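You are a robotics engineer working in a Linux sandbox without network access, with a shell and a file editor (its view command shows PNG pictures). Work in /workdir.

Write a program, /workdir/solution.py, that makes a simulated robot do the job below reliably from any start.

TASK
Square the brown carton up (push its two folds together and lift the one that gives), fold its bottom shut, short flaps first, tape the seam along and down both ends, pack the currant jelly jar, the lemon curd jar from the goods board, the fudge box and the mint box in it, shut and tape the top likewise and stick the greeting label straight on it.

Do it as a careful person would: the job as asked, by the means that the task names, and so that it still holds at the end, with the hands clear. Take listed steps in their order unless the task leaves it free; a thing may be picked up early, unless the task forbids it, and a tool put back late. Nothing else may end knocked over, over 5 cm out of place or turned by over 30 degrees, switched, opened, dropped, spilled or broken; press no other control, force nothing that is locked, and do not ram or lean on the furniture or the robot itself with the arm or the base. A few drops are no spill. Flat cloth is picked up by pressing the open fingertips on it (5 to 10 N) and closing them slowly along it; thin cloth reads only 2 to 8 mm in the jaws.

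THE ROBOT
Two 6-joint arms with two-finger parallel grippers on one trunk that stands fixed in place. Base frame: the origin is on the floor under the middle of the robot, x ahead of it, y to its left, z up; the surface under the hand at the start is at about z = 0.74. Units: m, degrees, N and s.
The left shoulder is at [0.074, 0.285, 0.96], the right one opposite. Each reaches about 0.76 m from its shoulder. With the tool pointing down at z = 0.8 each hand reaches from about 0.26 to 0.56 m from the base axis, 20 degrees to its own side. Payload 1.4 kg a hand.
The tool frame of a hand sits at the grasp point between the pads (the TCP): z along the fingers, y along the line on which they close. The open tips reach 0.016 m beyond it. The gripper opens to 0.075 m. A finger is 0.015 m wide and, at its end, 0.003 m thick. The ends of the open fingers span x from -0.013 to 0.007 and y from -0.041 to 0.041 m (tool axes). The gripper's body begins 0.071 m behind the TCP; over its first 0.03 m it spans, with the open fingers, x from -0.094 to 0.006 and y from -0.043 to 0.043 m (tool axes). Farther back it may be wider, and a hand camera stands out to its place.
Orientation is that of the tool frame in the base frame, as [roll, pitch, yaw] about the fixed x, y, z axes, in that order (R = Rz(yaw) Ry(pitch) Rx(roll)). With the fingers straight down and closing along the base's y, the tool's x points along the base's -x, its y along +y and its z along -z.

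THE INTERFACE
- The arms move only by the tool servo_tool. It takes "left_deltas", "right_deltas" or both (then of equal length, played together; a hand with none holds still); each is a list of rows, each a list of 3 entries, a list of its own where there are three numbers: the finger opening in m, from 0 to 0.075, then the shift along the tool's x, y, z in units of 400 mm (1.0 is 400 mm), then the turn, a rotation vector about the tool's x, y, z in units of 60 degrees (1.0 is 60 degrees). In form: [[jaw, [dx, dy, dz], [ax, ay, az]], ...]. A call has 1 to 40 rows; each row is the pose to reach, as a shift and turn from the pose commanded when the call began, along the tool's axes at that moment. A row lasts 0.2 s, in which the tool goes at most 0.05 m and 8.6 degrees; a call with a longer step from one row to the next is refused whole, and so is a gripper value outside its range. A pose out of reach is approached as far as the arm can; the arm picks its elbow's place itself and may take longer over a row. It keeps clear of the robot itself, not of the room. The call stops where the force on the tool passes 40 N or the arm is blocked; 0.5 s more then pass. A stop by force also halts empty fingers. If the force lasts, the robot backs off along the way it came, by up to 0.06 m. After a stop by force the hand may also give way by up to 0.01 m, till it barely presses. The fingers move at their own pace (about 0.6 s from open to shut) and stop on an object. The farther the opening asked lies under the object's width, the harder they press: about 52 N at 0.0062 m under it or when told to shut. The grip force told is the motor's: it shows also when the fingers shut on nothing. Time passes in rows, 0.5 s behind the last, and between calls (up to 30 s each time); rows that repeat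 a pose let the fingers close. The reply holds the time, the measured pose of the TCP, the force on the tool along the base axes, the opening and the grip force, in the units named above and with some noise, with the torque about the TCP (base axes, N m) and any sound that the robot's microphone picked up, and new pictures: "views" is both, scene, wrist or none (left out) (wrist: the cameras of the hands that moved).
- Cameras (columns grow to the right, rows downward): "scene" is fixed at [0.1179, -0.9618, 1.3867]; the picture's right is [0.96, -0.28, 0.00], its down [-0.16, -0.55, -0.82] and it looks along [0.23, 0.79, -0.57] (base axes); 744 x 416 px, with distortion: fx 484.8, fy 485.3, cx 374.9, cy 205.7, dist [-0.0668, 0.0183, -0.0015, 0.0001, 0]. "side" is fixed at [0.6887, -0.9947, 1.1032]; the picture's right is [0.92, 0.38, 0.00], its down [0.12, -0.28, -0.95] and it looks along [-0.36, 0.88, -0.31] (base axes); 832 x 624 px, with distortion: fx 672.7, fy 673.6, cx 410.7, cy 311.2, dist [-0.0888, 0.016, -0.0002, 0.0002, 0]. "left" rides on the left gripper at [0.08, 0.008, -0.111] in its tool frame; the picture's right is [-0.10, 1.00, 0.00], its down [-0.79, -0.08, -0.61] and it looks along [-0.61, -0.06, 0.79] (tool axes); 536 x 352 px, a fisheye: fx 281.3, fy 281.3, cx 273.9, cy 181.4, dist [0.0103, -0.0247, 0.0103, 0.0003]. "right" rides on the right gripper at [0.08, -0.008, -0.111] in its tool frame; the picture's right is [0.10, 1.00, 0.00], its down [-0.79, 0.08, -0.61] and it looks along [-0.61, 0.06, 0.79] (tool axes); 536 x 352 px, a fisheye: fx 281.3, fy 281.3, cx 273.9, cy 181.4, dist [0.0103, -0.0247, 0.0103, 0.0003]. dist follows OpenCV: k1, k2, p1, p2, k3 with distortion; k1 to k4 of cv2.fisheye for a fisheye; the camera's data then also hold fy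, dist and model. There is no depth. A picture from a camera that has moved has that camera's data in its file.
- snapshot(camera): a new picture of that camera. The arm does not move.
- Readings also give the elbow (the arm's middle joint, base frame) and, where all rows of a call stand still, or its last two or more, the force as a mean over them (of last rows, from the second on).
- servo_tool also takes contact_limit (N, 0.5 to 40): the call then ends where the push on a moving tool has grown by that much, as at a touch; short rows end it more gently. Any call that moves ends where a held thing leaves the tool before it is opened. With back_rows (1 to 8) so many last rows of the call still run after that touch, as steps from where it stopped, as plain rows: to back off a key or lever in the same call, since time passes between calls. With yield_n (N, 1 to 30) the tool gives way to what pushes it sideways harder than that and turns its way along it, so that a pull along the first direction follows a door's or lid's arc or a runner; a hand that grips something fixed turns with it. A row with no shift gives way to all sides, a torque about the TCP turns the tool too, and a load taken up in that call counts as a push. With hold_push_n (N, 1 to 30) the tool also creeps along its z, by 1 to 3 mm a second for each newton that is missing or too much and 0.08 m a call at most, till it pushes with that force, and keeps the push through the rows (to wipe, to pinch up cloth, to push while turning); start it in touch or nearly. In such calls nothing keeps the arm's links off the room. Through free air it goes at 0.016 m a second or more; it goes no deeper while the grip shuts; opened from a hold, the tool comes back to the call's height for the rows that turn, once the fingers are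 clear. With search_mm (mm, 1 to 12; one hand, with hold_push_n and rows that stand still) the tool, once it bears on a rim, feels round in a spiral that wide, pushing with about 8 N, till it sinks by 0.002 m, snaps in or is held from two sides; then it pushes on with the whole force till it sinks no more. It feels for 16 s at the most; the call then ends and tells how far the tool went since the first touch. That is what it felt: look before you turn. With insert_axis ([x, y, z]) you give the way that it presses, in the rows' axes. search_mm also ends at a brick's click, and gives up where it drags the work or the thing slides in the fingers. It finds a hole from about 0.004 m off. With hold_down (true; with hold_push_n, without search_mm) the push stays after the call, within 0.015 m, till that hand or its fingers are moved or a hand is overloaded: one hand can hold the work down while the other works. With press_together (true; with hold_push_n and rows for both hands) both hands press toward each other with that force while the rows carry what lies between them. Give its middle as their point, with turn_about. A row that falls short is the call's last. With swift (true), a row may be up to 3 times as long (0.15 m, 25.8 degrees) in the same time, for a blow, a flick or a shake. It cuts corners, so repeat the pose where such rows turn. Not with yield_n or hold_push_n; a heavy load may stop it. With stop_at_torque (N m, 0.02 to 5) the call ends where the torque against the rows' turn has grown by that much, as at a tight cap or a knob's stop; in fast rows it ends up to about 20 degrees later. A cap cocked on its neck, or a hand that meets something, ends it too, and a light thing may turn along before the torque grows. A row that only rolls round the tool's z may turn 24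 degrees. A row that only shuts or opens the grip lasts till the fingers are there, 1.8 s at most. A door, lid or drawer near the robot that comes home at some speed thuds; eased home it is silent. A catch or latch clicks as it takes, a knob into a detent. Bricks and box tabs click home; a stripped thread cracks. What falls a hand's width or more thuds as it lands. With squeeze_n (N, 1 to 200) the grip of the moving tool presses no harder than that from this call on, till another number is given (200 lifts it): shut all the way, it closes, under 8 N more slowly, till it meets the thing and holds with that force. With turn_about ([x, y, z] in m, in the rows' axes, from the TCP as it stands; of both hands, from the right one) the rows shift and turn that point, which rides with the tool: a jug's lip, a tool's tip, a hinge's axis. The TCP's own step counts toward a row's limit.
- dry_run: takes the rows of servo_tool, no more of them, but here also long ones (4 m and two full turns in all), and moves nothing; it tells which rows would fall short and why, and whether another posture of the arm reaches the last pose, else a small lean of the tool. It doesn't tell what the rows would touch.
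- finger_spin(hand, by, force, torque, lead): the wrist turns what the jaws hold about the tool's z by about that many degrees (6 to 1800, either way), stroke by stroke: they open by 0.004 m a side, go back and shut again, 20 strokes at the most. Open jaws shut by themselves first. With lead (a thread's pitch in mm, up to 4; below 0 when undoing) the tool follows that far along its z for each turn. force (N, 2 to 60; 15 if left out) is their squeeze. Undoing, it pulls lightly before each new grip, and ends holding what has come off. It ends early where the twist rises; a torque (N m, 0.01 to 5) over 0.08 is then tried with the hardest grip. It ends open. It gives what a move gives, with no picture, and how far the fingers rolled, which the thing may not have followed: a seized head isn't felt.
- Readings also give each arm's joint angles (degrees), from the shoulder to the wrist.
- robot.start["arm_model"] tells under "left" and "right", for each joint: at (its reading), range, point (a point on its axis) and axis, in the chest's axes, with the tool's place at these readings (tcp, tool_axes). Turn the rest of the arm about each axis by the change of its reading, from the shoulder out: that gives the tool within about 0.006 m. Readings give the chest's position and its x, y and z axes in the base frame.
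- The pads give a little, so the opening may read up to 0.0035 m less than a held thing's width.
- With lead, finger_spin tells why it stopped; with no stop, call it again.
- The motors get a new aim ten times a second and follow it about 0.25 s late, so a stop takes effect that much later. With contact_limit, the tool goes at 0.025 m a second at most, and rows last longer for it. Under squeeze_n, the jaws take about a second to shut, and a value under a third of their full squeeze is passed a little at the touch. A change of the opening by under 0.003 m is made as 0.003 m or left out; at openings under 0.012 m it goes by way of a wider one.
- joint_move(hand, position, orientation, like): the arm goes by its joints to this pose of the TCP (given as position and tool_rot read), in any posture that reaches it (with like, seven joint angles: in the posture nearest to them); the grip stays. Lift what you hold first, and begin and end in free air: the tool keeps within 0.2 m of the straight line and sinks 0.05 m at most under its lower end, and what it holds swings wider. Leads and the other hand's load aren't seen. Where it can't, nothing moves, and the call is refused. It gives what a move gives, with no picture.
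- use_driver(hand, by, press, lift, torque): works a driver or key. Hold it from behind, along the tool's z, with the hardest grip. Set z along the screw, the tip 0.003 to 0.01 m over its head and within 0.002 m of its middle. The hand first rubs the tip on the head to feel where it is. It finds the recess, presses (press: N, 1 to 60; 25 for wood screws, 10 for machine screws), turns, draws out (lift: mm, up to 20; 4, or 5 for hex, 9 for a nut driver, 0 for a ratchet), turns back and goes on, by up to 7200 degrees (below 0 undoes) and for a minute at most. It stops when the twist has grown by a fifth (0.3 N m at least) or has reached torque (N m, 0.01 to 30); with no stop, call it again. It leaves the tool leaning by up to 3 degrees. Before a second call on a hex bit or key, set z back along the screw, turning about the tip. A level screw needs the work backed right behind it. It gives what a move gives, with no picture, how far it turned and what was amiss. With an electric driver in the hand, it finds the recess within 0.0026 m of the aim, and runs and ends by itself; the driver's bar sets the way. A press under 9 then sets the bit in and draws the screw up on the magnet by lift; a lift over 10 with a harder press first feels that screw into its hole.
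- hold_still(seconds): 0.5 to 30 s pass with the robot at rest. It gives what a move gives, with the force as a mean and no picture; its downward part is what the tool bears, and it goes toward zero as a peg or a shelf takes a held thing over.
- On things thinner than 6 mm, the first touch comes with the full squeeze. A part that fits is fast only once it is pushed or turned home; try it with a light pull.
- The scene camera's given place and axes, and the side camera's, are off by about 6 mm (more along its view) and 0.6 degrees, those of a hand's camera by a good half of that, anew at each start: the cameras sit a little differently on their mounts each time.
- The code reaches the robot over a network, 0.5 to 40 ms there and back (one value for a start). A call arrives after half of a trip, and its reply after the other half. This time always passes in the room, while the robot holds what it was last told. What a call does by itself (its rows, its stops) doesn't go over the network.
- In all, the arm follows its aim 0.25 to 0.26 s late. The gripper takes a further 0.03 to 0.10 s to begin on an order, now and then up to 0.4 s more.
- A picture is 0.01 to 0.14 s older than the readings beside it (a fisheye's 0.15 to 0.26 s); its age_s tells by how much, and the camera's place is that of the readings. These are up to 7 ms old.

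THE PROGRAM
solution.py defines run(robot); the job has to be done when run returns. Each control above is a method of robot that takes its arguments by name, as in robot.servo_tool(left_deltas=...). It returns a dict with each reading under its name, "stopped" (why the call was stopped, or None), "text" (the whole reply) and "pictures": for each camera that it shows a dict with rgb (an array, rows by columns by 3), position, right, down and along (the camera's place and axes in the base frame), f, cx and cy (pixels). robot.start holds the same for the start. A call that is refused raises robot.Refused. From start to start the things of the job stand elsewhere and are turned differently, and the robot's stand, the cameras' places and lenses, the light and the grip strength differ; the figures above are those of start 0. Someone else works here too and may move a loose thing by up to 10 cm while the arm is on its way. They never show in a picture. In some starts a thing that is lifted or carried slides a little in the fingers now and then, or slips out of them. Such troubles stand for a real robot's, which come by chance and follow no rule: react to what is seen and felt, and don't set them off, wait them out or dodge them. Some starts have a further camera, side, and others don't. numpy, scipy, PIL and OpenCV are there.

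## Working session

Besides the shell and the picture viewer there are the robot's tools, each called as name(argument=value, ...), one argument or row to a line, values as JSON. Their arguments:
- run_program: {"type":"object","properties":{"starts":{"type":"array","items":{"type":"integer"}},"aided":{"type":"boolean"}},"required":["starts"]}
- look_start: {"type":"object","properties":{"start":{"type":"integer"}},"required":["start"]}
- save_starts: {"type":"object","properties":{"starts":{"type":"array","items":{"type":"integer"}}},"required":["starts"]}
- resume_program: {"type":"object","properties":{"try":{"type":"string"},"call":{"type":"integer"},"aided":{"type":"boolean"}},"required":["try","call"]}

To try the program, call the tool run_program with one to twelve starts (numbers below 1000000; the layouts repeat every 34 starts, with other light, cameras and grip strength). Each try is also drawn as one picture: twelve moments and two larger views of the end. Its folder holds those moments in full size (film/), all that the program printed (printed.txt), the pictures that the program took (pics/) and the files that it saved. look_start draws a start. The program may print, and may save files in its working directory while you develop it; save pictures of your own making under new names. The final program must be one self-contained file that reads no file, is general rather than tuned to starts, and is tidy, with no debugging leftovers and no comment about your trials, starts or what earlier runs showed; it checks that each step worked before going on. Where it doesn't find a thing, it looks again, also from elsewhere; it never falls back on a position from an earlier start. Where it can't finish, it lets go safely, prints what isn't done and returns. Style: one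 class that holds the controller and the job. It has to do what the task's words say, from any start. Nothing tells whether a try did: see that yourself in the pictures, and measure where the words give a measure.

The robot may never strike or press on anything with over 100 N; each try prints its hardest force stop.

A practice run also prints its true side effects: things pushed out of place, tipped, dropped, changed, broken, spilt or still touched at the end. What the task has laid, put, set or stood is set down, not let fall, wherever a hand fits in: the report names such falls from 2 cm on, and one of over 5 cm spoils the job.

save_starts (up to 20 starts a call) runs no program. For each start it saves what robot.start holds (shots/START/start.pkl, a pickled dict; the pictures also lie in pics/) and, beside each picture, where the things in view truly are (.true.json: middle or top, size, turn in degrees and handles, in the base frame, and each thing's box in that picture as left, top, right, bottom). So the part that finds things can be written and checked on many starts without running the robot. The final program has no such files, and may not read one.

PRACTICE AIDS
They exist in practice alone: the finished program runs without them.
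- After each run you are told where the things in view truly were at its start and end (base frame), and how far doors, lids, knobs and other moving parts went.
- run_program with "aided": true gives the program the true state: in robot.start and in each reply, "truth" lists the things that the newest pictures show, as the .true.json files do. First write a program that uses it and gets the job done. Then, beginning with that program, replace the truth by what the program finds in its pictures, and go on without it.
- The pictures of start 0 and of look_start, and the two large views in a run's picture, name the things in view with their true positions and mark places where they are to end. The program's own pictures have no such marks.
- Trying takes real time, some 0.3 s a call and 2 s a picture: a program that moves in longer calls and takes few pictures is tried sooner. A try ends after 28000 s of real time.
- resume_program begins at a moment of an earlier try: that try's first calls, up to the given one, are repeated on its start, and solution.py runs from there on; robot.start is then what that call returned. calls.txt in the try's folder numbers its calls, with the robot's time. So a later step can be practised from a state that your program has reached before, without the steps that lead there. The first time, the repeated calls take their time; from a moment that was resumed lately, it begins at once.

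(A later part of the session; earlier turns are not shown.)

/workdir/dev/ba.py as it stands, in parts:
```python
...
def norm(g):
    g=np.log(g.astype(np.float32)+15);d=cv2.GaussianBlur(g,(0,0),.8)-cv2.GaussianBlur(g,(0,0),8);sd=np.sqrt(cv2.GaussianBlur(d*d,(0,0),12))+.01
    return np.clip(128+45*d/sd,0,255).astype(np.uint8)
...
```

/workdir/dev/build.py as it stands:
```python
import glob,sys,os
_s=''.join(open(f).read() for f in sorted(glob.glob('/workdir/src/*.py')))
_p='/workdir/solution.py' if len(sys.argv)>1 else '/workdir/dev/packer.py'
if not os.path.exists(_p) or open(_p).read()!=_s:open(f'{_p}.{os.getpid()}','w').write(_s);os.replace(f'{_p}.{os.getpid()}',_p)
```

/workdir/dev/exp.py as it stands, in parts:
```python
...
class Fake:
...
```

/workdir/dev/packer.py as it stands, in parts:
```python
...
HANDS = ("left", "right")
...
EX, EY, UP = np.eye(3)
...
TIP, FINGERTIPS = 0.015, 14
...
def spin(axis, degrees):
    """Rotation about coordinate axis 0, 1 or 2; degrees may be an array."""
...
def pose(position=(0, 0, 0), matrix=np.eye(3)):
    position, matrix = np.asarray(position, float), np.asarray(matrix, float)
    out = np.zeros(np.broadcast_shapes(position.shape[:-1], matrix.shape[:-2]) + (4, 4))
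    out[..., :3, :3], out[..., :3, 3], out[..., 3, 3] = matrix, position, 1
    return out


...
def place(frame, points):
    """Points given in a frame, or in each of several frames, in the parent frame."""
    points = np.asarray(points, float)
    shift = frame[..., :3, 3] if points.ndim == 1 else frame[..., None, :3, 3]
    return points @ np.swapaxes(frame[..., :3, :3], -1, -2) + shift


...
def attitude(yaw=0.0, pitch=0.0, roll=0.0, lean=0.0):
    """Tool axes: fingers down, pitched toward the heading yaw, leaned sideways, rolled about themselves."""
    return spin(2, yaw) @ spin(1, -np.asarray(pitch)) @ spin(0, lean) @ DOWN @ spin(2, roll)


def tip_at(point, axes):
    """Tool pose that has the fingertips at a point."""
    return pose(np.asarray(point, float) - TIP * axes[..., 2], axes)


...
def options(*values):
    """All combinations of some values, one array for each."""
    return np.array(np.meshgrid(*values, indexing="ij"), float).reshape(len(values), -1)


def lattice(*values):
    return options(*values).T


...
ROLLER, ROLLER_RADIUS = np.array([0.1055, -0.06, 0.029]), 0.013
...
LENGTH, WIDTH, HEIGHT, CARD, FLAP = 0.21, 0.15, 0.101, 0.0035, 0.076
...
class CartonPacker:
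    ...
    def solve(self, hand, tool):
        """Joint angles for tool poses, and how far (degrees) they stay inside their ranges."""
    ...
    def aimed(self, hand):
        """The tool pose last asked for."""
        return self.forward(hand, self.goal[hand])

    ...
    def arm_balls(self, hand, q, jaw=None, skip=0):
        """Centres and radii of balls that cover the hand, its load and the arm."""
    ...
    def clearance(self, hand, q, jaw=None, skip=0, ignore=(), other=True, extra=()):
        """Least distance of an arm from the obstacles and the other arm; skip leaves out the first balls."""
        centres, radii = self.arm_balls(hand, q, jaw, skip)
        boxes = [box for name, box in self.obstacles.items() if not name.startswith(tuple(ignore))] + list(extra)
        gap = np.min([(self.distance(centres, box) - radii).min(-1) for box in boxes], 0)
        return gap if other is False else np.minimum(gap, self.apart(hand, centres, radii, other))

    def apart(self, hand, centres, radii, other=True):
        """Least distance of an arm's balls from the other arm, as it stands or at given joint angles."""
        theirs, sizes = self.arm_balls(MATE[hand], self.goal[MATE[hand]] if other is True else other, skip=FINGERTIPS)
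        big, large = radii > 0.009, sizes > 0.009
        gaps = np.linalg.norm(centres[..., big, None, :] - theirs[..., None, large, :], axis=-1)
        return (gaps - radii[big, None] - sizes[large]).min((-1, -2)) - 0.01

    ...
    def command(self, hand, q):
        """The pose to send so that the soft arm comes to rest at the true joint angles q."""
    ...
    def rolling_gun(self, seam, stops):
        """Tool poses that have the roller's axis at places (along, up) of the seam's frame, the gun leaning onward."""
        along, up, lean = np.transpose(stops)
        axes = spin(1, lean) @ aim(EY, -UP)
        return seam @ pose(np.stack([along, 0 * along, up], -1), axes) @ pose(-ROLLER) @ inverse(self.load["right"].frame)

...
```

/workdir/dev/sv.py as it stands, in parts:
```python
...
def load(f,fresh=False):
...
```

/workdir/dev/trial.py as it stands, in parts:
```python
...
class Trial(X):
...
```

```bash
cd /workdir; cat src/70_square.py src/30_cam.py; cat dev/exp.py; cat solution.py; ls runs | tail -12
```

```text
    # ------------------------------------------------------------------ squaring up

    def ground(self, frame):
        """A frame on the table at a lying carton's left fold: x toward its right fold, y toward its top."""
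        fold = place(frame, self.wall("front", self.shear)[0][:3, 3] - LENGTH / 2 * EX)
        return pose(np.r_[fold[:2], TABLE], spin(2, heading(frame[:3, 0])))

    @staticmethod
    def fold_arc(ground, angles):
        """Where a fingertip meets the right fold as the right wall is raised."""
        angles = np.asarray(angles, float)
        return place(ground, [LENGTH, -0.106, 0] + WIDTH * spin(1, -angles)[..., 0]) + 0.001 * UP

    def room(self, points, but=("carton",)):
        """Least distance of points [..., point] from the things on the table."""
        others = [box for name, box in self.obstacles.items() if not name.startswith(but + ("table",))]
        return np.min([self.distance(points, box).min(-1) for box in others], 0)

    def plan_squaring(self, frame):
        """The left fingertip pins the strip of the front flap that sticks out, the right one swings the fold up."""
        ground = self.ground(frame)
        along, lean, tilt, roll = options([0.12, 0.1, 0.08], [36, 41], np.arange(-49, 22, 7), [0, 180])
        axes = spin(1, tilt) @ spin(0, lean) @ DOWN @ spin(2, roll)
        corner = np.c_[np.where(axes[:, 2, 0] < 0, 0.006, -0.005), 0.003 * np.sign(axes[:, 1, 1]), TIP + 0 * lean]
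        pins = pose(np.outer(along, EX), axes) @ pose(-corner)
        steps = np.stack([ground @ shifted(pins, [0, y, 0.007]) for y in (-0.143, -0.123)], 1)
        swept = block(ground @ pose([0.13, 0.008, 0.08]), [0.46, 0.25, 0.16])
        cost = 0.03 * (0.12 - along) + 0.00003 * np.abs(tilt) + 0.0003 * (lean - 36)
        pin, pin_worth = self.choose("left", steps, cost, 0.008, jaw=0, skip=FINGERTIPS, ignore=["carton"],
                                     other=False, extra=[swept])
        lean, tilt, roll = options([8, 16, 24], np.arange(-50, 51, 10), [90, -90])
        axes = ground[:3, :3] @ spin(0, tilt) @ spin(1, lean) @ DOWN @ spin(2, roll)
        arc = self.fold_arc(ground, [2, 2, 45, 90, 133]) + np.outer([0.015, 0, 0, 0, 0], ground[:3, 0])
        swing, swing_worth = self.stance("right", arc, axes, 0.00002 * np.abs(tilt) + 0.0001 * np.abs(lean - 16), 0.008,
                                         ignore=["carton"], other=self.solve("left", steps[pin, 1])[0])
        return SimpleNamespace(pin=pins[pin], corner=corner[pin], swing=swing, worth=min(pin_worth, swing_worth))

    def squaring_place(self):
        """The nearest place for the flat carton at which it can be squared and then picked up."""
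        frame = self.at["carton"]
        x, y, yaw = options(np.arange(-0.1, 0.17, 0.02), np.arange(-0.12, 0.13, 0.02), np.arange(-135, -74, 7.5))
        turn = wrap(yaw - heading(frame[:3, 0]))
        effort = np.r_[0, 0.03 + np.hypot(x, y) + 0.0015 * np.abs(turn)]
        moves, turn = np.vstack([0 * UP, np.c_[x, y, 0 * x]]), np.r_[0, turn]
        rim = lattice(np.linspace(-0.18, 0.18, 11), [0], np.linspace(-0.128, 0.128, 9))
        overbent = lattice([1 / 3, 2 / 3, 1], np.linspace(-0.12, 0.12, 7)) @ [[-0.1, -0.11, 0], [0, 0, 1]] - 0.18 * EX
        way = [pose(frame[:3, 3] + t * moves, spin(2, t * turn) @ frame[:3, :3]) for t in (0.25, 0.5, 0.75, 1)]
        frames, first = way[-1], min(self.room(place(frame, rim)), 0.015)
        slack = np.min([self.room(place(part, rim)) - first for part in way]
                       + [self.room(place(frames, overbent)) - 0.012, frames[:, 0, 3] - self.edge - 0.12], 0)
        rated = []
        for k in np.argsort(effort - 10 * np.minimum(slack, 0))[:150]:
            worth = min(slack[k] + 0.006, self.plan_squaring(frames[k]).worth)
            if worth > 0:
                tube, shear, self.shear = self.sheared(frames[k], SPRUNG), self.shear, SPRUNG
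                worth = min(worth, self.plan_carry(tube, self.work_places("bottom")).worth)
                self.shear = shear
            if worth > 0.004:
                return frames[k]
            rated.append((worth - 0.01 * effort[k], k))
        return frames[max(rated)[1]]

    def drag(self, target):
        """Slide the flat carton toward a frame under two pressing fingertips, turning it by 45 degrees at most."""
        frame = self.at["carton"]
        share = 45 / max(45, abs(wrap(heading(target[:3, 0]) - heading(frame[:3, 0]))))
        frames = [blend(frame, target, t) for t in np.linspace(0, share, 4)]
        spots = lattice(np.arange(-0.15, 0.16, 0.03), [-0.004], np.arange(-0.09, 0.1, 0.03))
        ways = np.stack([place(f, spots) for f in frames], 1)
        strain = {h: (np.abs(np.linalg.norm((ways - self.base[h])[..., :2], axis=-1) - 0.42).max(1) ** 2
                      + np.maximum(0.33 - ways[..., 0].min(1), 0)) for h in HANDS}
        apart = (ways[:, None, :, 1] - ways[None, :, :, 1]).min(-1)
        chosen = np.argmin(strain["left"][:, None] + strain["right"] + np.maximum(0.17 - apart, 0))
        ways, tools, other = dict(zip(HANDS, ways[list(divmod(chosen, len(spots)))])), {}, False
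        for hand in HANDS:
            axes, _ = self.stance(hand, ways[hand], cost=0.02 * STANCES[:, 2, 2], ignore=["carton"], other=other)
            tools[hand] = tip_at(ways[hand], axes)
            other = self.solve(hand, tools[hand])[0]
        self.make_way("left", tools["left"])
        for hand in HANDS:
            self.go(hand, shifted(tools[hand][0], 0.015 * UP), 0)
        self.line(*(tools[h][0] for h in HANDS), speed=0.02)
        self.lean(left=-7 * UP, right=-7 * UP)
        push = {h: [2.5 * unit(ways[h][k + 1] - ways[h][k] + 1e-9) - 7 * UP for k in (0, 1, 2, 2)] for h in HANDS}
        self.line(*(tools[h][1:] for h in HANDS), speed=0.04, push=push)
        self.lean(left=0 * UP, right=0 * UP)
        self.line(*(shifted(self.aimed(h), 0.04 * UP) for h in HANDS))
        self.inspect(frames[-1])

    def pin_and_swing(self, lift):
        """Open the lying carton past square, so that its creases set; give up where it slips or does not give."""
        frame = self.at["carton"]
        plan, ground, start = self.plan_squaring(frame), self.ground(frame), 90 - self.shear
        right, top = ground[:3, 0], ground[:3, 1]

        def pin(y, z):
            return ground @ shifted(plan.pin, [0, y, z + lift])

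        def fold(angles, away=0.0):
            return tip_at(self.fold_arc(ground, angles) + away * unit(2 * right + UP), plan.swing)

        self.make_way("right", fold(start))
        self.go("right", shifted(fold(start, 0.025), 0.03 * UP), 0)
        self.go("left", pin(-0.143, 0.022), 0)
        self.line(left=pin(-0.14, 0.007), speed=0.03)
        self.settle("left", within=0.001)
        self.line(left=pin(-0.118, 0.008), speed=0.02, hold=1)
        self.bearing["left"] = plan.corner
        self.line(left=pin(-0.118, 0.005 - lift), speed=0.02, push={"left": -3 * UP})
        self.lean(left=-12 * UP)
        seen, fit = self.size_up([self.snap(h) for h in HANDS], shifted(frame, 0.003 * top), 0.01)
        if fit > SURE:
            frame, ground = seen, self.ground(seen)
        self.line(right=shifted(fold(start), 0.012 * right), speed=0.04)
        self.settle("right")
        self.line(right=fold(start), speed=0.02)
        reached = start
        for angle in [start] + [a for a in (10, 20, 35, 55, 75, 95, 115, 133) if a > start + 4]:
            out, onward = (ground[:3, :3] @ spin(1, -angle)).T[[0, 2]]
            force = np.interp(angle, [0, 90, 110], [-7, -3, 0]) * out + np.interp(angle, [2, 20, 90], [0, 4, 3]) * onward
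            went = self.line([self.aimed("left")], [fold(angle)], speed=0.06, hold=3 if angle == start else 1,
                             push={"right": force, "left": -12 * UP - (force @ right) * right})
            if not went or np.linalg.norm(self.miss("right")) > 0.03 or self.miss("right") @ out < -0.013:
                break
            reached = angle
        back = np.linspace(reached, max(reached - 48, start), 4)[1:]
        self.line(right=fold(back), speed=0.08, push={"right": [0 * UP] * 3})
        self.line(right=fold(back[-1], 0.04))
        self.lean(left=0 * UP)
        self.line(left=shifted(self.aimed("left"), 0.02 * UP - 0.015 * top), speed=0.05)
        self.bearing["left"] = TIP * UP
        shear = min(self.shear, 148 - reached)
        frame, self.shear = self.sheared(frame, shear), shear
        self.inspect(frame, slack=21)

    def square(self):
        for lift in (0, -0.002, 0.002, -0.004, 0.004, 0):
            for stroke in range(5 if self.shear > 80 else 0):
                target = self.squaring_place()
                if np.abs(target - self.at["carton"]).max() < 0.001:
                    break
                self.drag(target)
            self.pin_and_swing(lift)
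            if self.shear < 28:
                return
        raise Unfinished("the carton does not open")
    # ------------------------------------------------------------------ cameras

    def view(self, name, picture):
        """A picture with its lens and its true pose as far as that is known."""
        axes = np.array([picture["right"], picture["down"], picture["along"]]).T
        given = pose(picture["position"], Rotation.from_matrix(axes).as_matrix())
        view = SimpleNamespace(
            name=name, rgb=picture["rgb"], mask=None, fields={}, fisheye=picture.get("model") == "fisheye",
            focal=np.array([picture["f"], picture.get("fy", picture["f"])]),
            centre=np.array([picture["cx"], picture["cy"]]), lens=np.array(picture.get("dist", [0] * 5), float),
            read={h: self.joints(h) - self.offset[h] for h in HANDS}, jaw={h: self.width(h) for h in HANDS})
        if name in HANDS:
            self.mount.setdefault(name, inverse(self.read_pose(name)) @ given)
        else:
            self.fixed.setdefault(name, given)
        return self.located(view)

    def located(self, view):
        name = view.name
        if name in HANDS:
            view.frame = self.forward(name, view.read[name] + self.offset[name]) @ self.mount[name]
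        else:
            view.frame = self.fixed[name]
        return view

    def snap(self, name):
        return self.view(name, self.robot.snapshot(camera=name)["pictures"][name])

    @staticmethod
    def project(view, points):
        """Pixels of base-frame points."""
        p = (np.asarray(points, float) - view.frame[:3, 3]) @ view.frame[:3, :3]
        k = view.lens
        if view.fisheye:
            r = np.hypot(p[..., 0], p[..., 1]) + 1e-12
            t = np.minimum(np.arctan2(r, p[..., 2]), 1.5)
            xy = p[..., :2] * (t * np.polyval([k[3], k[2], k[1], k[0], 1], t * t) / r)[..., None]
        else:
            x, y = np.moveaxis(p[..., :2] / np.maximum(p[..., 2:], 1e-3), -1, 0)
            r2 = np.minimum(x * x + y * y, 2)
            gain = np.polyval([k[4], k[1], k[0], 1], r2)
            xy = np.stack([x * gain + 2 * k[2] * x * y + k[3] * (r2 + 2 * x * x),
                           y * gain + k[2] * (r2 + 2 * y * y) + 2 * k[3] * x * y], -1)
        return xy * view.focal + view.centre

    @staticmethod
    def rays(view, pixels):
        """Base-frame directions of pixels."""
        matrix = np.array([[view.focal[0], 0, view.centre[0]], [0, view.focal[1], view.centre[1]], [0, 0, 1]])
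        undistort = cv2.fisheye.undistortPoints if view.fisheye else cv2.undistortPoints
        xy = undistort(np.asarray(pixels, float).reshape(-1, 1, 2), matrix, view.lens).reshape(-1, 2)
        return unit(np.c_[xy, np.ones(len(xy))]) @ view.frame[:3, :3].T

    def on_level(self, view, pixels, z):
        """Where the rays of pixels meet the level z."""
        rays = self.rays(view, pixels)
        return view.frame[:3, 3] + rays * ((z - view.frame[2, 3]) / np.minimum(rays[:, 2], -1e-3))[:, None]

    def unhidden(self, view):
        """Mask of the pixels that show neither the robot's arms nor the lens's dark corners."""
        mask = np.ones(view.rgb.shape[:2], np.uint8)
        for hand in HANDS:
            load, self.load[hand] = self.load[hand], None
            centres, radii = self.arm_balls(hand, view.read[hand] + self.offset[hand], view.jaw[hand])
            self.load[hand] = load
            away = centres - view.frame[:3, 3]
            far = np.linalg.norm(away, axis=1)
            seen = (away @ view.frame[:3, 2] > 0.25 * far) & (far > 0.075)
            grow = 0.004 if hand == view.name else 0.012
            for (u, v), r in zip(self.project(view, centres[seen]), (1.25 * radii[seen] + grow) / far[seen]):
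                cv2.circle(mask, (int(u), int(v)), int(r * view.focal[0]), 0, -1)
        if view.fisheye:
            v, u = np.indices(mask.shape)
            mask[np.hypot(u - view.centre[0], v - view.centre[1]) > 1.03 * view.focal[0]] = 0
        return mask

    def resample(self, view, points, image=None):
        """The picture's values at a grid of base-frame points, and where these are in plain view."""
        if view.mask is None:
            view.mask = self.unhidden(view)
        uv = self.project(view, points).astype(np.float32)
        ahead = (points - view.frame[:3, 3]) @ view.frame[:3, 2] > 0.01
        values = cv2.remap(view.rgb if image is None else image, uv[..., 0], uv[..., 1], cv2.INTER_LINEAR,
                           borderMode=cv2.BORDER_REPLICATE)
        return values, (cv2.remap(view.mask, uv[..., 0], uv[..., 1], cv2.INTER_NEAREST) > 0) & ahead

    @staticmethod
    def grid(frame, x_range, y_range, step):
        """Points of a frame's xy plane; rows run along its x, columns along its y."""
        x, y = np.meshgrid(np.arange(*x_range, step), np.arange(*y_range, step), indexing="ij")
        return place(frame, np.stack([x, y, 0 * x], -1))

"development harness: logs calls, checkpoints state, prints truth"
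import os,sys,pickle,subprocess
exec(open('/workdir/dev/build.py').read().replace('len(sys.argv)>1','False'))
from packer import *
np.set_printoptions(precision=4,suppress=True,linewidth=170)
HZ=dict(front=.051,back=.051,left=.047,right=.047)
CACHE={}
class Proxy:
    def __init__(s,robot,n=0): s.r=robot;s.start=robot.start;s.Refused=getattr(robot,'Refused',Exception);s.n=n;s.truth={}
    def __getattr__(s,k):
        if k.startswith('__'):raise AttributeError(k)
        def f(**kw):
            r=getattr(s.r,k)(**kw);s.n+=1
            if r.get('truth'):s.truth={t['name']:t for t in r['truth']}
            ex=[l for l in r['text'].split('\n') if l and not l.startswith(('time','left_','right_','chest','left joints allow','right joints allow','truth','taken','stops so far','stopped in'))]
            if ex or r['stopped']:print(f'   [{s.n}]',r['stopped'],ex,file=open('log.txt','a'))
            return r
        return f
class Fake:
    def __init__(s,n): s.start=pickle.load(open(f'/workdir/shots/{n}/start.pkl','rb'))
class X(CartonPacker):
    def __init__(s,robot,ck=None):
        super().__init__(Proxy(robot))
        if ck:
            d=pickle.load(open('/workdir/runs/'+ck+'.pkl','rb'));s.robot.n=d.pop('n');s.robot.truth=d.pop('truth',{});s.__dict__.update(d)
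            for o in s.obstacles.values():o.__dict__.setdefault('seamless',())
        else:
            s.robot.truth={t['name']:t for t in robot.start.get('truth',[])}
    def ck(s,name):
        d={k:v for k,v in s.__dict__.items() if k not in('robot','box')};d['n']=s.robot.n;d['truth']=s.robot.truth
        pickle.dump(d,open(name+'.pkl','wb'));print('CK',name,'call',s.robot.n,'t',s.reply['time'])
    def rep(s,tag='',hs=HANDS):
        o=f"[{s.robot.n}] {s.reply['time']:.0f}s {tag}"
        for h in hs:
            T=s.tool(h);A=s.aimed(h);t=place(T,[0,0,TIP])
            o+=f" |{h[0]} tip{t.round(3)} e{((t-place(A,[0,0,TIP]))*1000).round(0)} r{np.degrees(rotvec(T[:3,:3]@A[:3,:3].T)).round(0)} F{np.round(s.reply[h+'_ft_force'])} w{s.width(h)*1000:.1f}"
        print(o.replace('. ',' ').replace('.]',']').replace('  ',' ').replace('  ',' '))
    def state(s,c='scene'):
        v=s.snap(c);o=''
        for n,t in sorted(s.robot.truth.items()):
            if n=='brown carton':o=f"C{t['centre']} yaw{t['yaw']} tilt{t['tilt']} "+o
            elif 'now' in t:o+=' '+''.join(w[0] if w!='back' else 'K' for w in n.split()[2:])+f"={t['now']:.0f}"
            elif 'gun' in n:o+=f" gun{t['centre']} {t['yaw']} {t['tilt']}"
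        print('     ',o);return v
import sys;sys.path.insert(0,'/workdir/dev')
from trial import *
def run(robot):
    trial(robot,{27:'071/s3'} if robot.start['time']>0 else None,stop=4 if robot.start['time']>0 else 99)
068_start61
068_start66
069_start3
070_start3
071_start0
071_start2
071_start27
071_start3
072_start27
073_start27
074_start1
075_start27
```

```bash
cd /workdir; grep -n "lay_tape\|shut" runs/073_start27/log.txt | cut -c1-220 | head -20; echo; grep -n "lay_tape\|shut" runs/072_start27/log.txt | cut -c1-220 | head -14; ls runs/075_start27 runs/075_start27/film; tail -5 runs/075_start27/calls.txt | cut -c1-200
```

```text
15:[155] 404s lay_tape:1796 l[447 -104 1001] e[-2 0 1] o5/1 r0 w74.9 
16:[156] 411s lay_tape:1797 r[554 -259 1064] e[0 1 -4] o52/11 r1 w21.8 
17:[157] 413s shut:1782 l[447 -105 945] e[-1 -1 5] o58/9 r1 w75.0 
18:[158] 415s shut:1784 l[448 -106 925] e[-1 -2 3] o89/15 r1 w26.5 
19:[161] 421s lay_tape:1801 r[536 -257 877] e[0 0 2] o48/10 r0 w21.8 
20:[162] 423s lay_tape:1801 l[449 -112 924] e[0 -8 2] o68/12 r2 w26.5 r[514 -225 870] e[-21 33 -6] o35/6 r6 w21.8 
22:[163] 424s lay_tape:1801 l[450 -113 925] e[1 -10 3] o68/12 r2 w26.5 r[513 -221 869] e[-22 37 -7] o35/6 r7 w21.8 rip 
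24:[164] 427s lay_tape:1803 r[507 -218 899] e[-21 27 -10] o47/8 r6 w21.8 rip rip 
26:[165] 429s lay_tape:1804 l[458 -123 942] e[-1 -1 -0] o0/0 r0 w26.5 r[490 -236 878] e[-0 1 0] o0/0 r0 w21.8 snap STOP stopped in row 5 (left hand): the arm was blocked (hand on something outside); the commanded pose is
27:[166] 432s lay_tape:1805 r[544 -224 976] e[26 2 33] o19/2 r7 w21.8 
28:[169] 438s lay_tape:1806 r[528 -226 947] e[11 -0 14] o15/2 r3 w21.8 
29:[170] 439s lay_tape:1806 l[448 -110 924] e[-12 12 -18] o65/11 r5 w26.4 r[489 -229 900] e[-29 -3 -33] o2/1 r6 w21.8 
30:[171] 441s lay_tape:1806 l[447 -110 924] e[-12 12 -19] o65/11 r5 w26.5 r[486 -230 895] e[-32 -4 -38] o1/1 r7 w21.8 
31:[172] 442s lay_tape:1806 l[447 -110 924] e[-12 12 -19] o65/11 r5 w26.5 r[478 -235 886] e[-40 -9 -47] o5/2 r9 w21.8 
32:[173] 444s lay_tape:1807 l[447 -111 924] e[-12 11 -18] o63/10 r5 w26.5 r[477 -233 885] e[-40 -7 -48] o8/2 r9 w21.8 
33:[174] 448s lay_tape:1809 r[458 -231 890] e[-20 -75 -42] o43/12 r14 w21.8 
34:[175] 450s lay_tape:1810 l[450 -101 937] e[2 3 5] o2/1 r1 w26.5 
35:[176] 451s lay_tape:1811 l[430 -69 947] e[-4 9 -13] o14/4 r4 w26.5 
36:[177] 458s lay_tape:1813 l[468 -26 934] e[-11 15 -5] o18/5 r5 w0.0 
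37:[178] 459s lay_tape:1814 l[472 -25 928] e[-7 16 8] o21/3 r3 w0.0 

33:[179] 448s lay_tape:1774 l[446 -101 1001] e[-2 3 1] o6 r0 w74.9 
34:[180] 455s lay_tape:1775 r[556 -261 1067] e[0 3 1] o47 r0 w21.8 
35:[183] 461s lay_tape:1777 l[448 -103 945] e[-1 0 5] o56 r0 w75.0 
36:[184] 463s lay_tape:1779 l[449 -104 925] e[1 -0 3] o92 r0 w26.2 
37:[185] 464s lay_tape:1785 r[548 -274 874] e[2 1 0] o47 r0 w21.8 
40:[189] 472s lay_tape:1789 r[527 -242 911] e[-8 16 -2] o48 r3 w21.8 
41:[190] 475s lay_tape:1791 r[527 -245 916] e[-2 1 0] o45 r1 w21.8 
42:[191] 477s lay_tape:1792 r[521 -228 943] e[2 -0 2] o45 r0 w21.8 
43:[193] 480s lay_tape:1794 r[514 -229 929] e[-5 -1 -4] o28 r1 w21.8 
47:[195] 487s lay_tape:1796 r[472 -149 930] e[-6 7 -3] o26 r2 w21.8 rip rip rip 
48:[196] 488s lay_tape:1797 l[450 -105 930] e[2 -1 -2] o8 r0 w26.2 
49:[197] 489s lay_tape:1798 l[435 -78 957] e[1 -0 -3] o5 r0 w26.2 
50:[198] 494s lay_tape:1801 l[479 -41 941] e[-1 -0 1] o6 r0 w0.0 
51:[199] 495s lay_tape:1802 l[479 -41 921] e[-1 -0 1] o6 r0 w0.0 
runs/075_start27:
calls.txt
failed.pkl
film
film.png
log.txt
packer_copy.txt
pics
printed.txt
solution.py

runs/075_start27/film:
00_365s.png
01_385s.png
02_385s.png
03_406s.png
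04_406s.png
05_428s.png
06_428s.png
07_450s.png
08_450s.png
09_475s.png
10_475s.png
11_476s.png
183 463.8 s servo_tool
184 465.2 s servo_tool
185 470.8 s servo_tool
186 475.3 s servo_tool
187 476.1 s joint_move
```

View /workdir/runs/075_start27/film/05_428s.png

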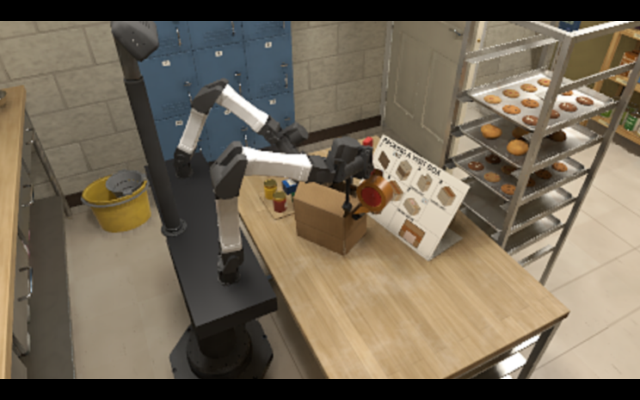

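View /workdir/runs/075_start27/film.png

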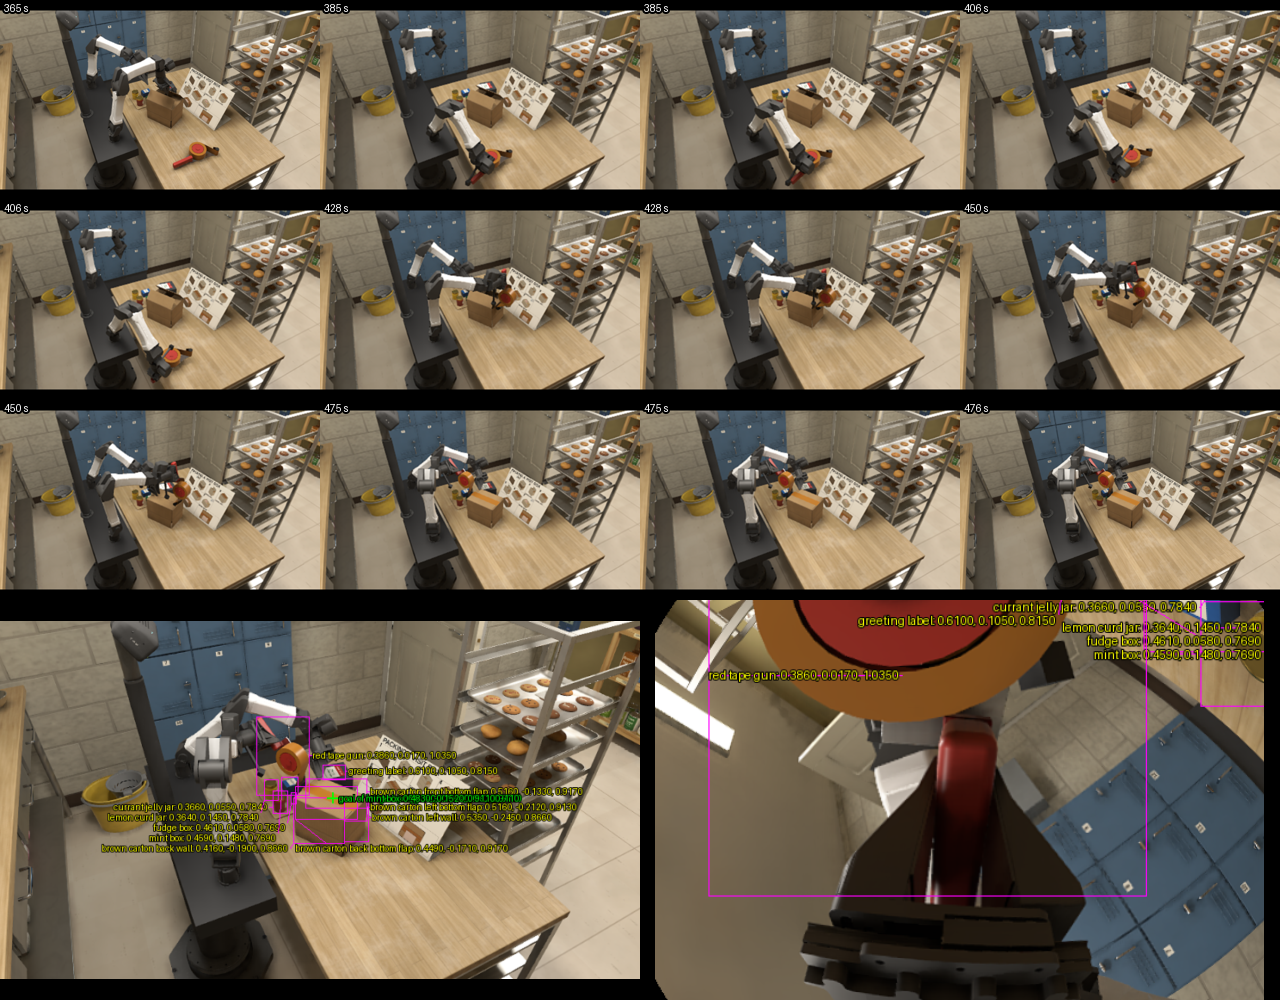

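```bash
cd /workdir; cat > dev/t40.py <<'EOF'
import sys;sys.path.insert(0,'/workdir/dev')
from trial import *
b=Trial(Fake(27),'075_start27/failed')
seam=b.seam('bottom');r=ROLLER_RADIUS;edge=LENGTH/2+CARD
print(seam.round(3)); print('left goal',np.degrees(b.goal['left']).round(), b.aimed('left').round(3), b.push)
ql_cmd=b.solve('left',b.stand['left']@b.sent['left'])[0]+b.offset['left']*0
print('left cmd',np.degrees(ql_cmd).round())
b.push['right']=0.8*seam[:3,0]-7*UP
def pairs(qr,ql):
    ld=b.load['right'];b.load['right']=None
    A,ra=b.arm_balls('right',qr,0.02);B,rb=b.arm_balls('left',ql,0)
    b.load['right']=ld
    d=np.linalg.norm(A[:,None]-B[None],axis=-1)-ra[:,None]-rb[None]
    i,j=np.unravel_index(d.argmin(),d.shape);return round(d.min()*1000),i-len(ra),j-len(rb)
for t in np.linspace(0,1,8):
    st=np.array((0.04,r,38))*(1-t)+t*np.array((edge+.008,r,52))
    q=b.solve('right',b.rolling_gun(seam,[st])[0])[0]
    qc=b.solve('right',b.stand['right']@b.command('right',q))[0]
    print(st.round(3),np.degrees(q).round(),'true',pairs(q,b.goal['left']),'cmd',pairs(qc,ql_cmd),'rcmd-ltrue',pairs(qc,b.goal['left']-b.offset['left']),'apart',b.apart('right',*b.arm_balls('right',q)).round(3))
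EOF
cd dev; OMP_NUM_THREADS=1 python3 t40.py; grep -rh "would meet" ../runs/*/log.txt ../runs/*/printed.txt | cut -c1-200 | sort | uniq | head; ls; cat onpaper.py
```

```text
[[-0.491 -0.871  0.     0.475]
 [ 0.871 -0.491  0.    -0.15 ]
 [ 0.     0.     1.     0.92 ]
 [ 0.     0.     0.     1.   ]]
left goal [22. 55. 56. 40. 40. 37.] [[-1.     0.     0.     0.486]
 [-0.     0.559 -0.829 -0.04 ]
 [-0.    -0.829 -0.559  0.928]
 [ 0.     0.     0.     1.   ]] {'left': array([-0. , -0. , -8.5]), 'right': array([0., 0., 0.])}
left cmd [22. 58. 58. 44. 46. 36.]
[ 0.04   0.013 38.   ] [ 50. -11. 123. -10. 118. -33.] true (104, np.int64(-31), np.int64(-2)) cmd (97, np.int64(-59), np.int64(-1)) rcmd-ltrue (93, np.int64(-59), np.int64(-1)) apart 0.058
[ 0.051  0.013 40.   ] [ 53.  -9. 122. -11. 121. -34.] true (90, np.int64(-31), np.int64(-2)) cmd (84, np.int64(-59), np.int64(-1)) rcmd-ltrue (80, np.int64(-59), np.int64(-1)) apart 0.051
[ 0.062  0.013 42.   ] [ 56.  -7. 122. -13. 125. -35.] true (78, np.int64(-31), np.int64(-2)) cmd (72, np.int64(-59), np.int64(-1)) rcmd-ltrue (67, np.int64(-59), np.int64(-1)) apart 0.046
[ 0.073  0.013 44.   ] [ 59.  -5. 121. -14. 128. -37.] true (67, np.int64(-31), np.int64(-3)) cmd (61, np.int64(-59), np.int64(-1)) rcmd-ltrue (56, np.int64(-59), np.int64(-1)) apart 0.038
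[ 0.084  0.013 46.   ] [ 62.  -2. 120. -15. 131. -38.] true (51, np.int64(-31), np.int64(-3)) cmd (52, np.int64(-59), np.int64(-1)) rcmd-ltrue (47, np.int64(-59), np.int64(-1)) apart 0.024
[ 0.095  0.013 48.   ] [ 65.   0. 119. -16. 134. -40.] true (37, np.int64(-31), np.int64(-3)) cmd (40, np.int64(-59), np.int64(-2)) rcmd-ltrue (37, np.int64(-31), np.int64(-3)) apart 0.012
[ 0.106  0.013 50.   ] [ 67.   3. 117. -18. 137. -41.] true (25, np.int64(-31), np.int64(-3)) cmd (26, np.int64(-59), np.int64(-2)) rcmd-ltrue (25, np.int64(-31), np.int64(-3)) apart 0.001
[ 0.116  0.013 52.   ] [ 70.   6. 116. -19. 139. -43.] true (16, np.int64(-31), np.int64(-3)) cmd (15, np.int64(-59), np.int64(-2)) rcmd-ltrue (16, np.int64(-31), np.int64(-3)) apart -0.016
   [131] None ['left hand out of reach, approached as far as the arm can: row 7 (row 7: the arm would meet the other arm; short by 0.01 m and 2.0 degrees)']
   [186] None ['right hand out of reach, approached as far as the arm can: row 20 (row 20: the arm would meet the other arm; short by 0.004 m and 0.0 degrees)', 'heard: rip, rip']
   [49] None ["right hand out of reach, approached as far as the arm can: row 24 (row 24: the arm would meet the robot's body; short by 0.03 m and 4.0 degrees)"]
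right hand would fall short: row 35, 36, 37, 38, 39, 40 (row 35: the arm would meet the robot's body; short by 0.004 m and 1.0 degrees; no clear posture reaches the last pose from here; it does with t
right hand would fall short: row 38, 39, 40 (row 38: the arm would meet the robot's body; short by 0.003 m and 2.0 degrees; no clear posture reaches the last pose from here; it does with the tool turn
__pycache__
ba.py
ba2.py
ba3.py
build.py
dry.py
dryq.py
e_square.py
exp.py
exp_old.py
lay.py
lib.py
lk.py
mont.py
onpaper.py
packer.py
paper.py
show.py
sub.py
sv.py
t1.py
t10.py
t11.py
t12.py
t13.py
t14.py
t15.py
t16.py
t2.py
t20.py
t21.py
t22.py
t23.py
t3.py
t30.py
t4.py
t40.py
t41.py
t5.py
t6.py
t7.py
t8.py
t9.py
tab.py
tab2.py
trial.py
import sys;sys.path.insert(0,'/workdir/dev')
from paper import *
import traceback
class Paper(X):
    def __getattribute__(s,k):
        v=object.__getattribute__(s,k)
        if k.startswith('plan_') :
            def f(*a,**kw):
                p=v(*a,**kw)
                if sys._getframe(1).f_code.co_name not in('squaring_place','plan_packing') and not s.quiet:s.out.append(f"{k[5:9]}{getattr(p,'hand',' ')[0].strip().upper()}{p.worth*1e3:.0f}")
                return p
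            return f
        return v
    quiet=False
    def look_around(s):pass
    def inspect(s,expected,*a,**k):s.note('carton',expected);s.rest(*HANDS);return expected
    def size_up(s,views,frame,*a,**k):return frame,1
    def locate(s,name,hand):return s.at[name]
    def snap(s,n):return None
    def confirm(s,views,name,frame,*a):return frame
    def grip(s,hand,jaw,*a,**k):
        super().grip(hand,jaw,*a,**k);f=sys._getframe(1).f_code.co_name;return {'take_gun':.022,'pack':.05}.get(f,.003)
    def roll(s,*a,**k):super().roll(*a,**k);return True
    def line(s,left=None,right=None,**k):
        for h,p in zip(HANDS,(left,right)):
            if p is not None:
                m=s.solve(h,np.reshape(p,(-1,4,4)))[1].min()
                if m<1.5:f=sys._getframe(1);f=f.f_back if f.f_code.co_name in('roll','leave') and f.f_back.f_code.co_name!='roll' else f.f_back.f_back if f.f_code.co_name=='roll' else f;s.out.append(f'<{h[0]}{m:.0f}@{f.f_lineno}>')
        return super().line(left,right,**k)
    def stamp(s,*a):super().stamp(*a);return True
    def miss(s,h):return 0*UP
    fake=.003
    def drag(s,t):s.out.append('drag');super().drag(t)
def go(n):
    b=Paper(Dry(n));layout(b,n);b.out=[];t=time.time()
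    try:
        for name,step in b.steps():step();b.out.append('|')
    except Exception as e:b.out.append(f"FAILED {e!r} {[f'{f.name}:{f.lineno}' for f in traceback.extract_tb(e.__traceback__)[1:]]}")
    print(n,*b.out,f"{b.reply['time']:.0f}s/{time.time()-t:.0f}s",flush=True)
import faulthandler
for n in map(int,sys.argv[1:]):faulthandler.dump_traceback_later(240,exit=True);go(n)
```

```bash
cd /workdir; cat > dev/t42.py <<'EOF'
import sys;sys.path.insert(0,'/workdir/dev')
from trial import *
b=Trial(Fake(27),'075_start27/failed')
r=ROLLER_RADIUS;edge=LENGTH/2+CARD;wall=edge+r
for h in HANDS:b.offset[h]*=0;b.stand[h]=np.eye(4)
b.obstacles={k:v for k,v in b.obstacles.items() if k.startswith(('table','plate','left s','right s','mast'))}
last=float(sys.argv[2]);z=float(sys.argv[1])
spots0=lattice(np.arange(-0.08, 0.101, 0.03), [-0.06,-.045], [0])
yaw, lean, roll = options(np.arange(-180, 180, 10), [49, 57,65], [90, -90])
for x in (.40,.43,.46,.49):
  for y in (-.09,-.15,-.21):
    o=''
    for hd in (100,110,120,130,140):
        seam=pose([x,y,z],spin(2,hd))
        st=[(-wall-.02,-.044,15),(-wall,-.01,15),(-.1,r,15),(-.02,r,20),(0.04,r,35),(edge-.008,r,last-4),(wall+.012,r,last),(wall,-.048,last),(wall+.01,-.048,28)]
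        q,m=b.solve('right',b.rolling_gun(seam,st))
        cl=b.clearance('right',q,other=False).min()
        spots=place(seam,spots0)
        tools = tip_at(spots[:, None], attitude(yaw, lean, roll)).reshape(-1, 4, 4)
        ql,ml=b.solve('left',tools);ok=np.flatnonzero(ml>4)
        if not len(ok):o+=f' |{hd}: m{m.min():3.0f} c{cl*1e3:3.0f} none           ';continue
        balls=b.arm_balls('left',ql[ok],0,FINGERTIPS)
        G=np.array([b.apart('left',*balls,o_) for o_ in q])
        g=G[4:].min(0);k=g.argmax();i,j=divmod(ok[k],len(yaw))
        o+=f' |{hd}: m{m.min():3.0f} c{cl*1e3:3.0f} g{g[k]*1e3:3.0f}/{G.min(0).max()*1e3:3.0f} {spots0[i,0]*100:2.0f} {yaw[j]:4.0f} {lean[j]:.0f}'
    print(x,y,o,flush=True)
EOF
cd dev; (OMP_NUM_THREADS=1 python3 t42.py .92 48 > ../tmp/a.txt &  OMP_NUM_THREADS=1 python3 t42.py .846 48 > ../tmp/b.txt; wait); cat ../tmp/a.txt; echo; cat ../tmp/b.txt
```

```text
0.4 -0.09  |100: m  6 c 28 g-48/-48 10 -100 65 |110: m 12 c 34 g-40/-40 10 -110 65 |120: m 17 c 15 g-13/-13 10 -100 65 |130: m 24 c  2 g 27/ 27  1 -110 65 |140: m 30 c -7 g 69/ 69  7 -110 65
0.4 -0.15  |100: m  8 c 33 g-44/-44 10  -90 65 |110: m 13 c 37 g-18/-18 10 -110 65 |120: m 19 c 25 g 10/ 10 10  -90 65 |130: m 24 c 13 g 54/ 54 10 -120 65 |140: m 24 c 14 g 73/ 73  7 -120 65
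0.4 -0.21  |100: m 11 c 31 g-28/-28 10 -110 65 |110: m 15 c 30 g  3/  3 10 -100 65 |120: m 20 c 29 g 40/ 40 10 -110 65 |130: m 24 c 18 g 66/ 66 10 -120 65 |140: m 15 c  2 g 69/ 69  7 -110 65
0.43 -0.09  |100: m  9 c 27 g-45/-45 -8    0 65 |110: m 15 c 36 g-40/-40 10  -90 65 |120: m 21 c 34 g-18/-18 10  -80 65 |130: m 28 c 25 g 21/ 21 10 -110 65 |140: m 35 c 24 g 66/ 66  4 -110 65
0.43 -0.15  |100: m 11 c 37 g-45/-45 10  -90 57 |110: m 17 c 43 g-21/-21 10 -100 65 |120: m 23 c 42 g 10/ 10 10 -110 65 |130: m 30 c 39 g 47/ 47 10 -100 65 |140: m 24 c 30 g 69/ 69  7 -110 65
0.43 -0.21  |100: m 14 c 39 g-31/-31 10  -90 65 |110: m 20 c 38 g -2/ -2 10 -100 65 |120: m 26 c 36 g 34/ 34 10 -110 65 |130: m 24 c 26 g 63/ 63 10 -110 65 |140: m 16 c 11 g 69/ 69  7 -110 65
0.46 -0.09  |100: m 12 c 26 g-49/-49 10  -90 65 |110: m 18 c 34 g-40/-40 10  -80 65 |120: m 25 c 44 g-14/-14 10 -100 65 |130: m 33 c 48 g 17/ 17 10 -110 65 |140: m 36 c 46 g 60/ 60 10 -110 65
0.46 -0.15  |100: m 15 c 35 g-44/-44 -5  -10 65 |110: m 21 c 44 g-26/-26 10 -100 65 |120: m 28 c 47 g  7/  7 10 -100 65 |130: m 36 c 43 g 44/ 44 10 -100 65 |140: m 25 c 37 g 66/ 66 10 -110 65
0.46 -0.21  |100: m 18 c 44 g-31/-31 10  -90 65 |110: m 24 c 44 g -3/ -3 10 -100 65 |120: m 31 c 42 g 30/ 30 10 -100 65 |130: m 26 c 34 g 54/ 54 10 -100 65 |140: m 17 c 20 g 66/ 66 10 -110 65
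0.49 -0.09  |100: m 15 c 25 g-40/-46 -5    0 65 |110: m 22 c 32 g-42/-42 10  -80 65 |120: m 29 c 42 g-17/-17 10  -80 65 |130: m 37 c 50 g 16/ 16 10 -100 65 |140: m 36 c 47 g 53/ 53 10  -90 65
0.49 -0.15  |100: m 18 c 32 g-45/-45 10  -90 65 |110: m 25 c 42 g-25/-25 10 -100 65 |120: m 32 c 49 g  4/  4 10  -90 65 |130: m 38 c 47 g 41/ 41 10 -100 65 |140: m 27 c 42 g 64/ 64  7 -100 65
0.49 -0.21  |100: m 21 c 42 g-28/-28 10  -90 65 |110: m 28 c 48 g-13/-13 10  -90 65 |120: m 36 c 46 g 20/ 20 10 -100 65 |130: m 28 c 41 g 54/ 54 10 -100 65 |140: m 18 c 28 g 64/ 64  7 -100 65

0.4 -0.09  |100: m  6 c 26 g-46/-46 10 -100 49 |110: m 12 c 22 g-26/-26 10  -90 49 |120: m 17 c  7 g  8/  8 10 -100 65 |130: m 24 c  2 g 49/ 49 10 -100 65 |140: m 24 c -7 g 73/ 73  7 -120 65
0.4 -0.15  |100: m  8 c 32 g-49/-49 10 -110 65 |110: m 13 c 22 g-23/-23 10  -90 65 |120: m 19 c  7 g 17/ 17 10 -100 65 |130: m 23 c  4 g 59/ 59 10 -110 65 |140: m 14 c  4 g 73/ 73  7 -120 65
0.4 -0.21  |100: m 11 c 31 g-27/-27 10 -100 65 |110: m 15 c 22 g -2/ -2 10 -110 65 |120: m 20 c  7 g 36/ 36 10 -110 65 |130: m 13 c  4 g 66/ 66 10 -120 65 |140: m  2 c-19 g 73/ 73  7 -120 65
0.43 -0.09  |100: m  9 c 25 g-54/-54 10 -100 65 |110: m 15 c 30 g-32/-32 10  -90 49 |120: m 21 c 29 g -5/ -5 10 -100 65 |130: m 28 c 17 g 36/ 36 10 -100 65 |140: m 26 c 12 g 69/ 69  7 -110 65
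0.43 -0.15  |100: m 11 c 31 g-46/-46 10 -100 65 |110: m 17 c 38 g-19/-19 10 -110 65 |120: m 23 c 29 g  7/  7 10 -100 65 |130: m 25 c 17 g 53/ 53 10 -100 65 |140: m 14 c 12 g 69/ 69  7 -110 65
0.43 -0.21  |100: m 14 c 39 g-32/-32 10  -90 65 |110: m 20 c 39 g-10/-10 10 -100 65 |120: m 24 c 29 g 31/ 31 10 -110 65 |130: m 14 c 17 g 64/ 64  7 -110 65 |140: m  3 c-17 g 69/ 69  7 -110 65
0.46 -0.09  |100: m 12 c 25 g-48/-48 10 -100 65 |110: m 18 c 29 g-45/-45 10  -90 49 |120: m 25 c 36 g-20/-20 10  -80 65 |130: m 33 c 43 g 23/ 23 10  -90 65 |140: m 29 c 36 g 63/ 63 10 -100 65
0.46 -0.15  |100: m 15 c 29 g-49/-49 10  -90 65 |110: m 21 c 36 g-28/-28 10  -90 65 |120: m 28 c 43 g  0/  0 10 -100 65 |130: m 27 c 43 g 44/ 44 10 -100 65 |140: m 16 c 36 g 69/ 69  7 -110 65
0.46 -0.21  |100: m 18 c 36 g-33/-33 10  -90 65 |110: m 24 c 43 g -5/ -5 10 -100 65 |120: m 27 c 43 g 22/ 22 10 -100 65 |130: m 16 c 38 g 63/ 63 10 -110 65 |140: m  4 c -9 g 66/ 66 10 -110 65
0.49 -0.09  |100: m 15 c 24 g-53/-53 10  -90 65 |110: m 22 c 28 g-46/-46 10  -90 65 |120: m 29 c 34 g-23/-23 10  -80 65 |130: m 37 c 43 g 14/ 14 10  -90 65 |140: m 31 c 43 g 58/ 58 10 -110 65
0.49 -0.15  |100: m 18 c 28 g-48/-48 10  -90 57 |110: m 25 c 34 g-27/-27 10  -90 65 |120: m 32 c 42 g  1/  1 10 -100 65 |130: m 31 c 43 g 38/ 38 10 -100 65 |140: m 18 c 43 g 66/ 66 10 -110 65
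0.49 -0.21  |100: m 21 c 34 g-34/-34 10  -90 65 |110: m 28 c 42 g-15/-15 10  -90 65 |120: m 31 c 43 g 25/ 25 10 -100 65 |130: m 19 c 43 g 54/ 54 10 -100 65 |140: m  7 c  3 g 64/ 64  7 -100 65
```

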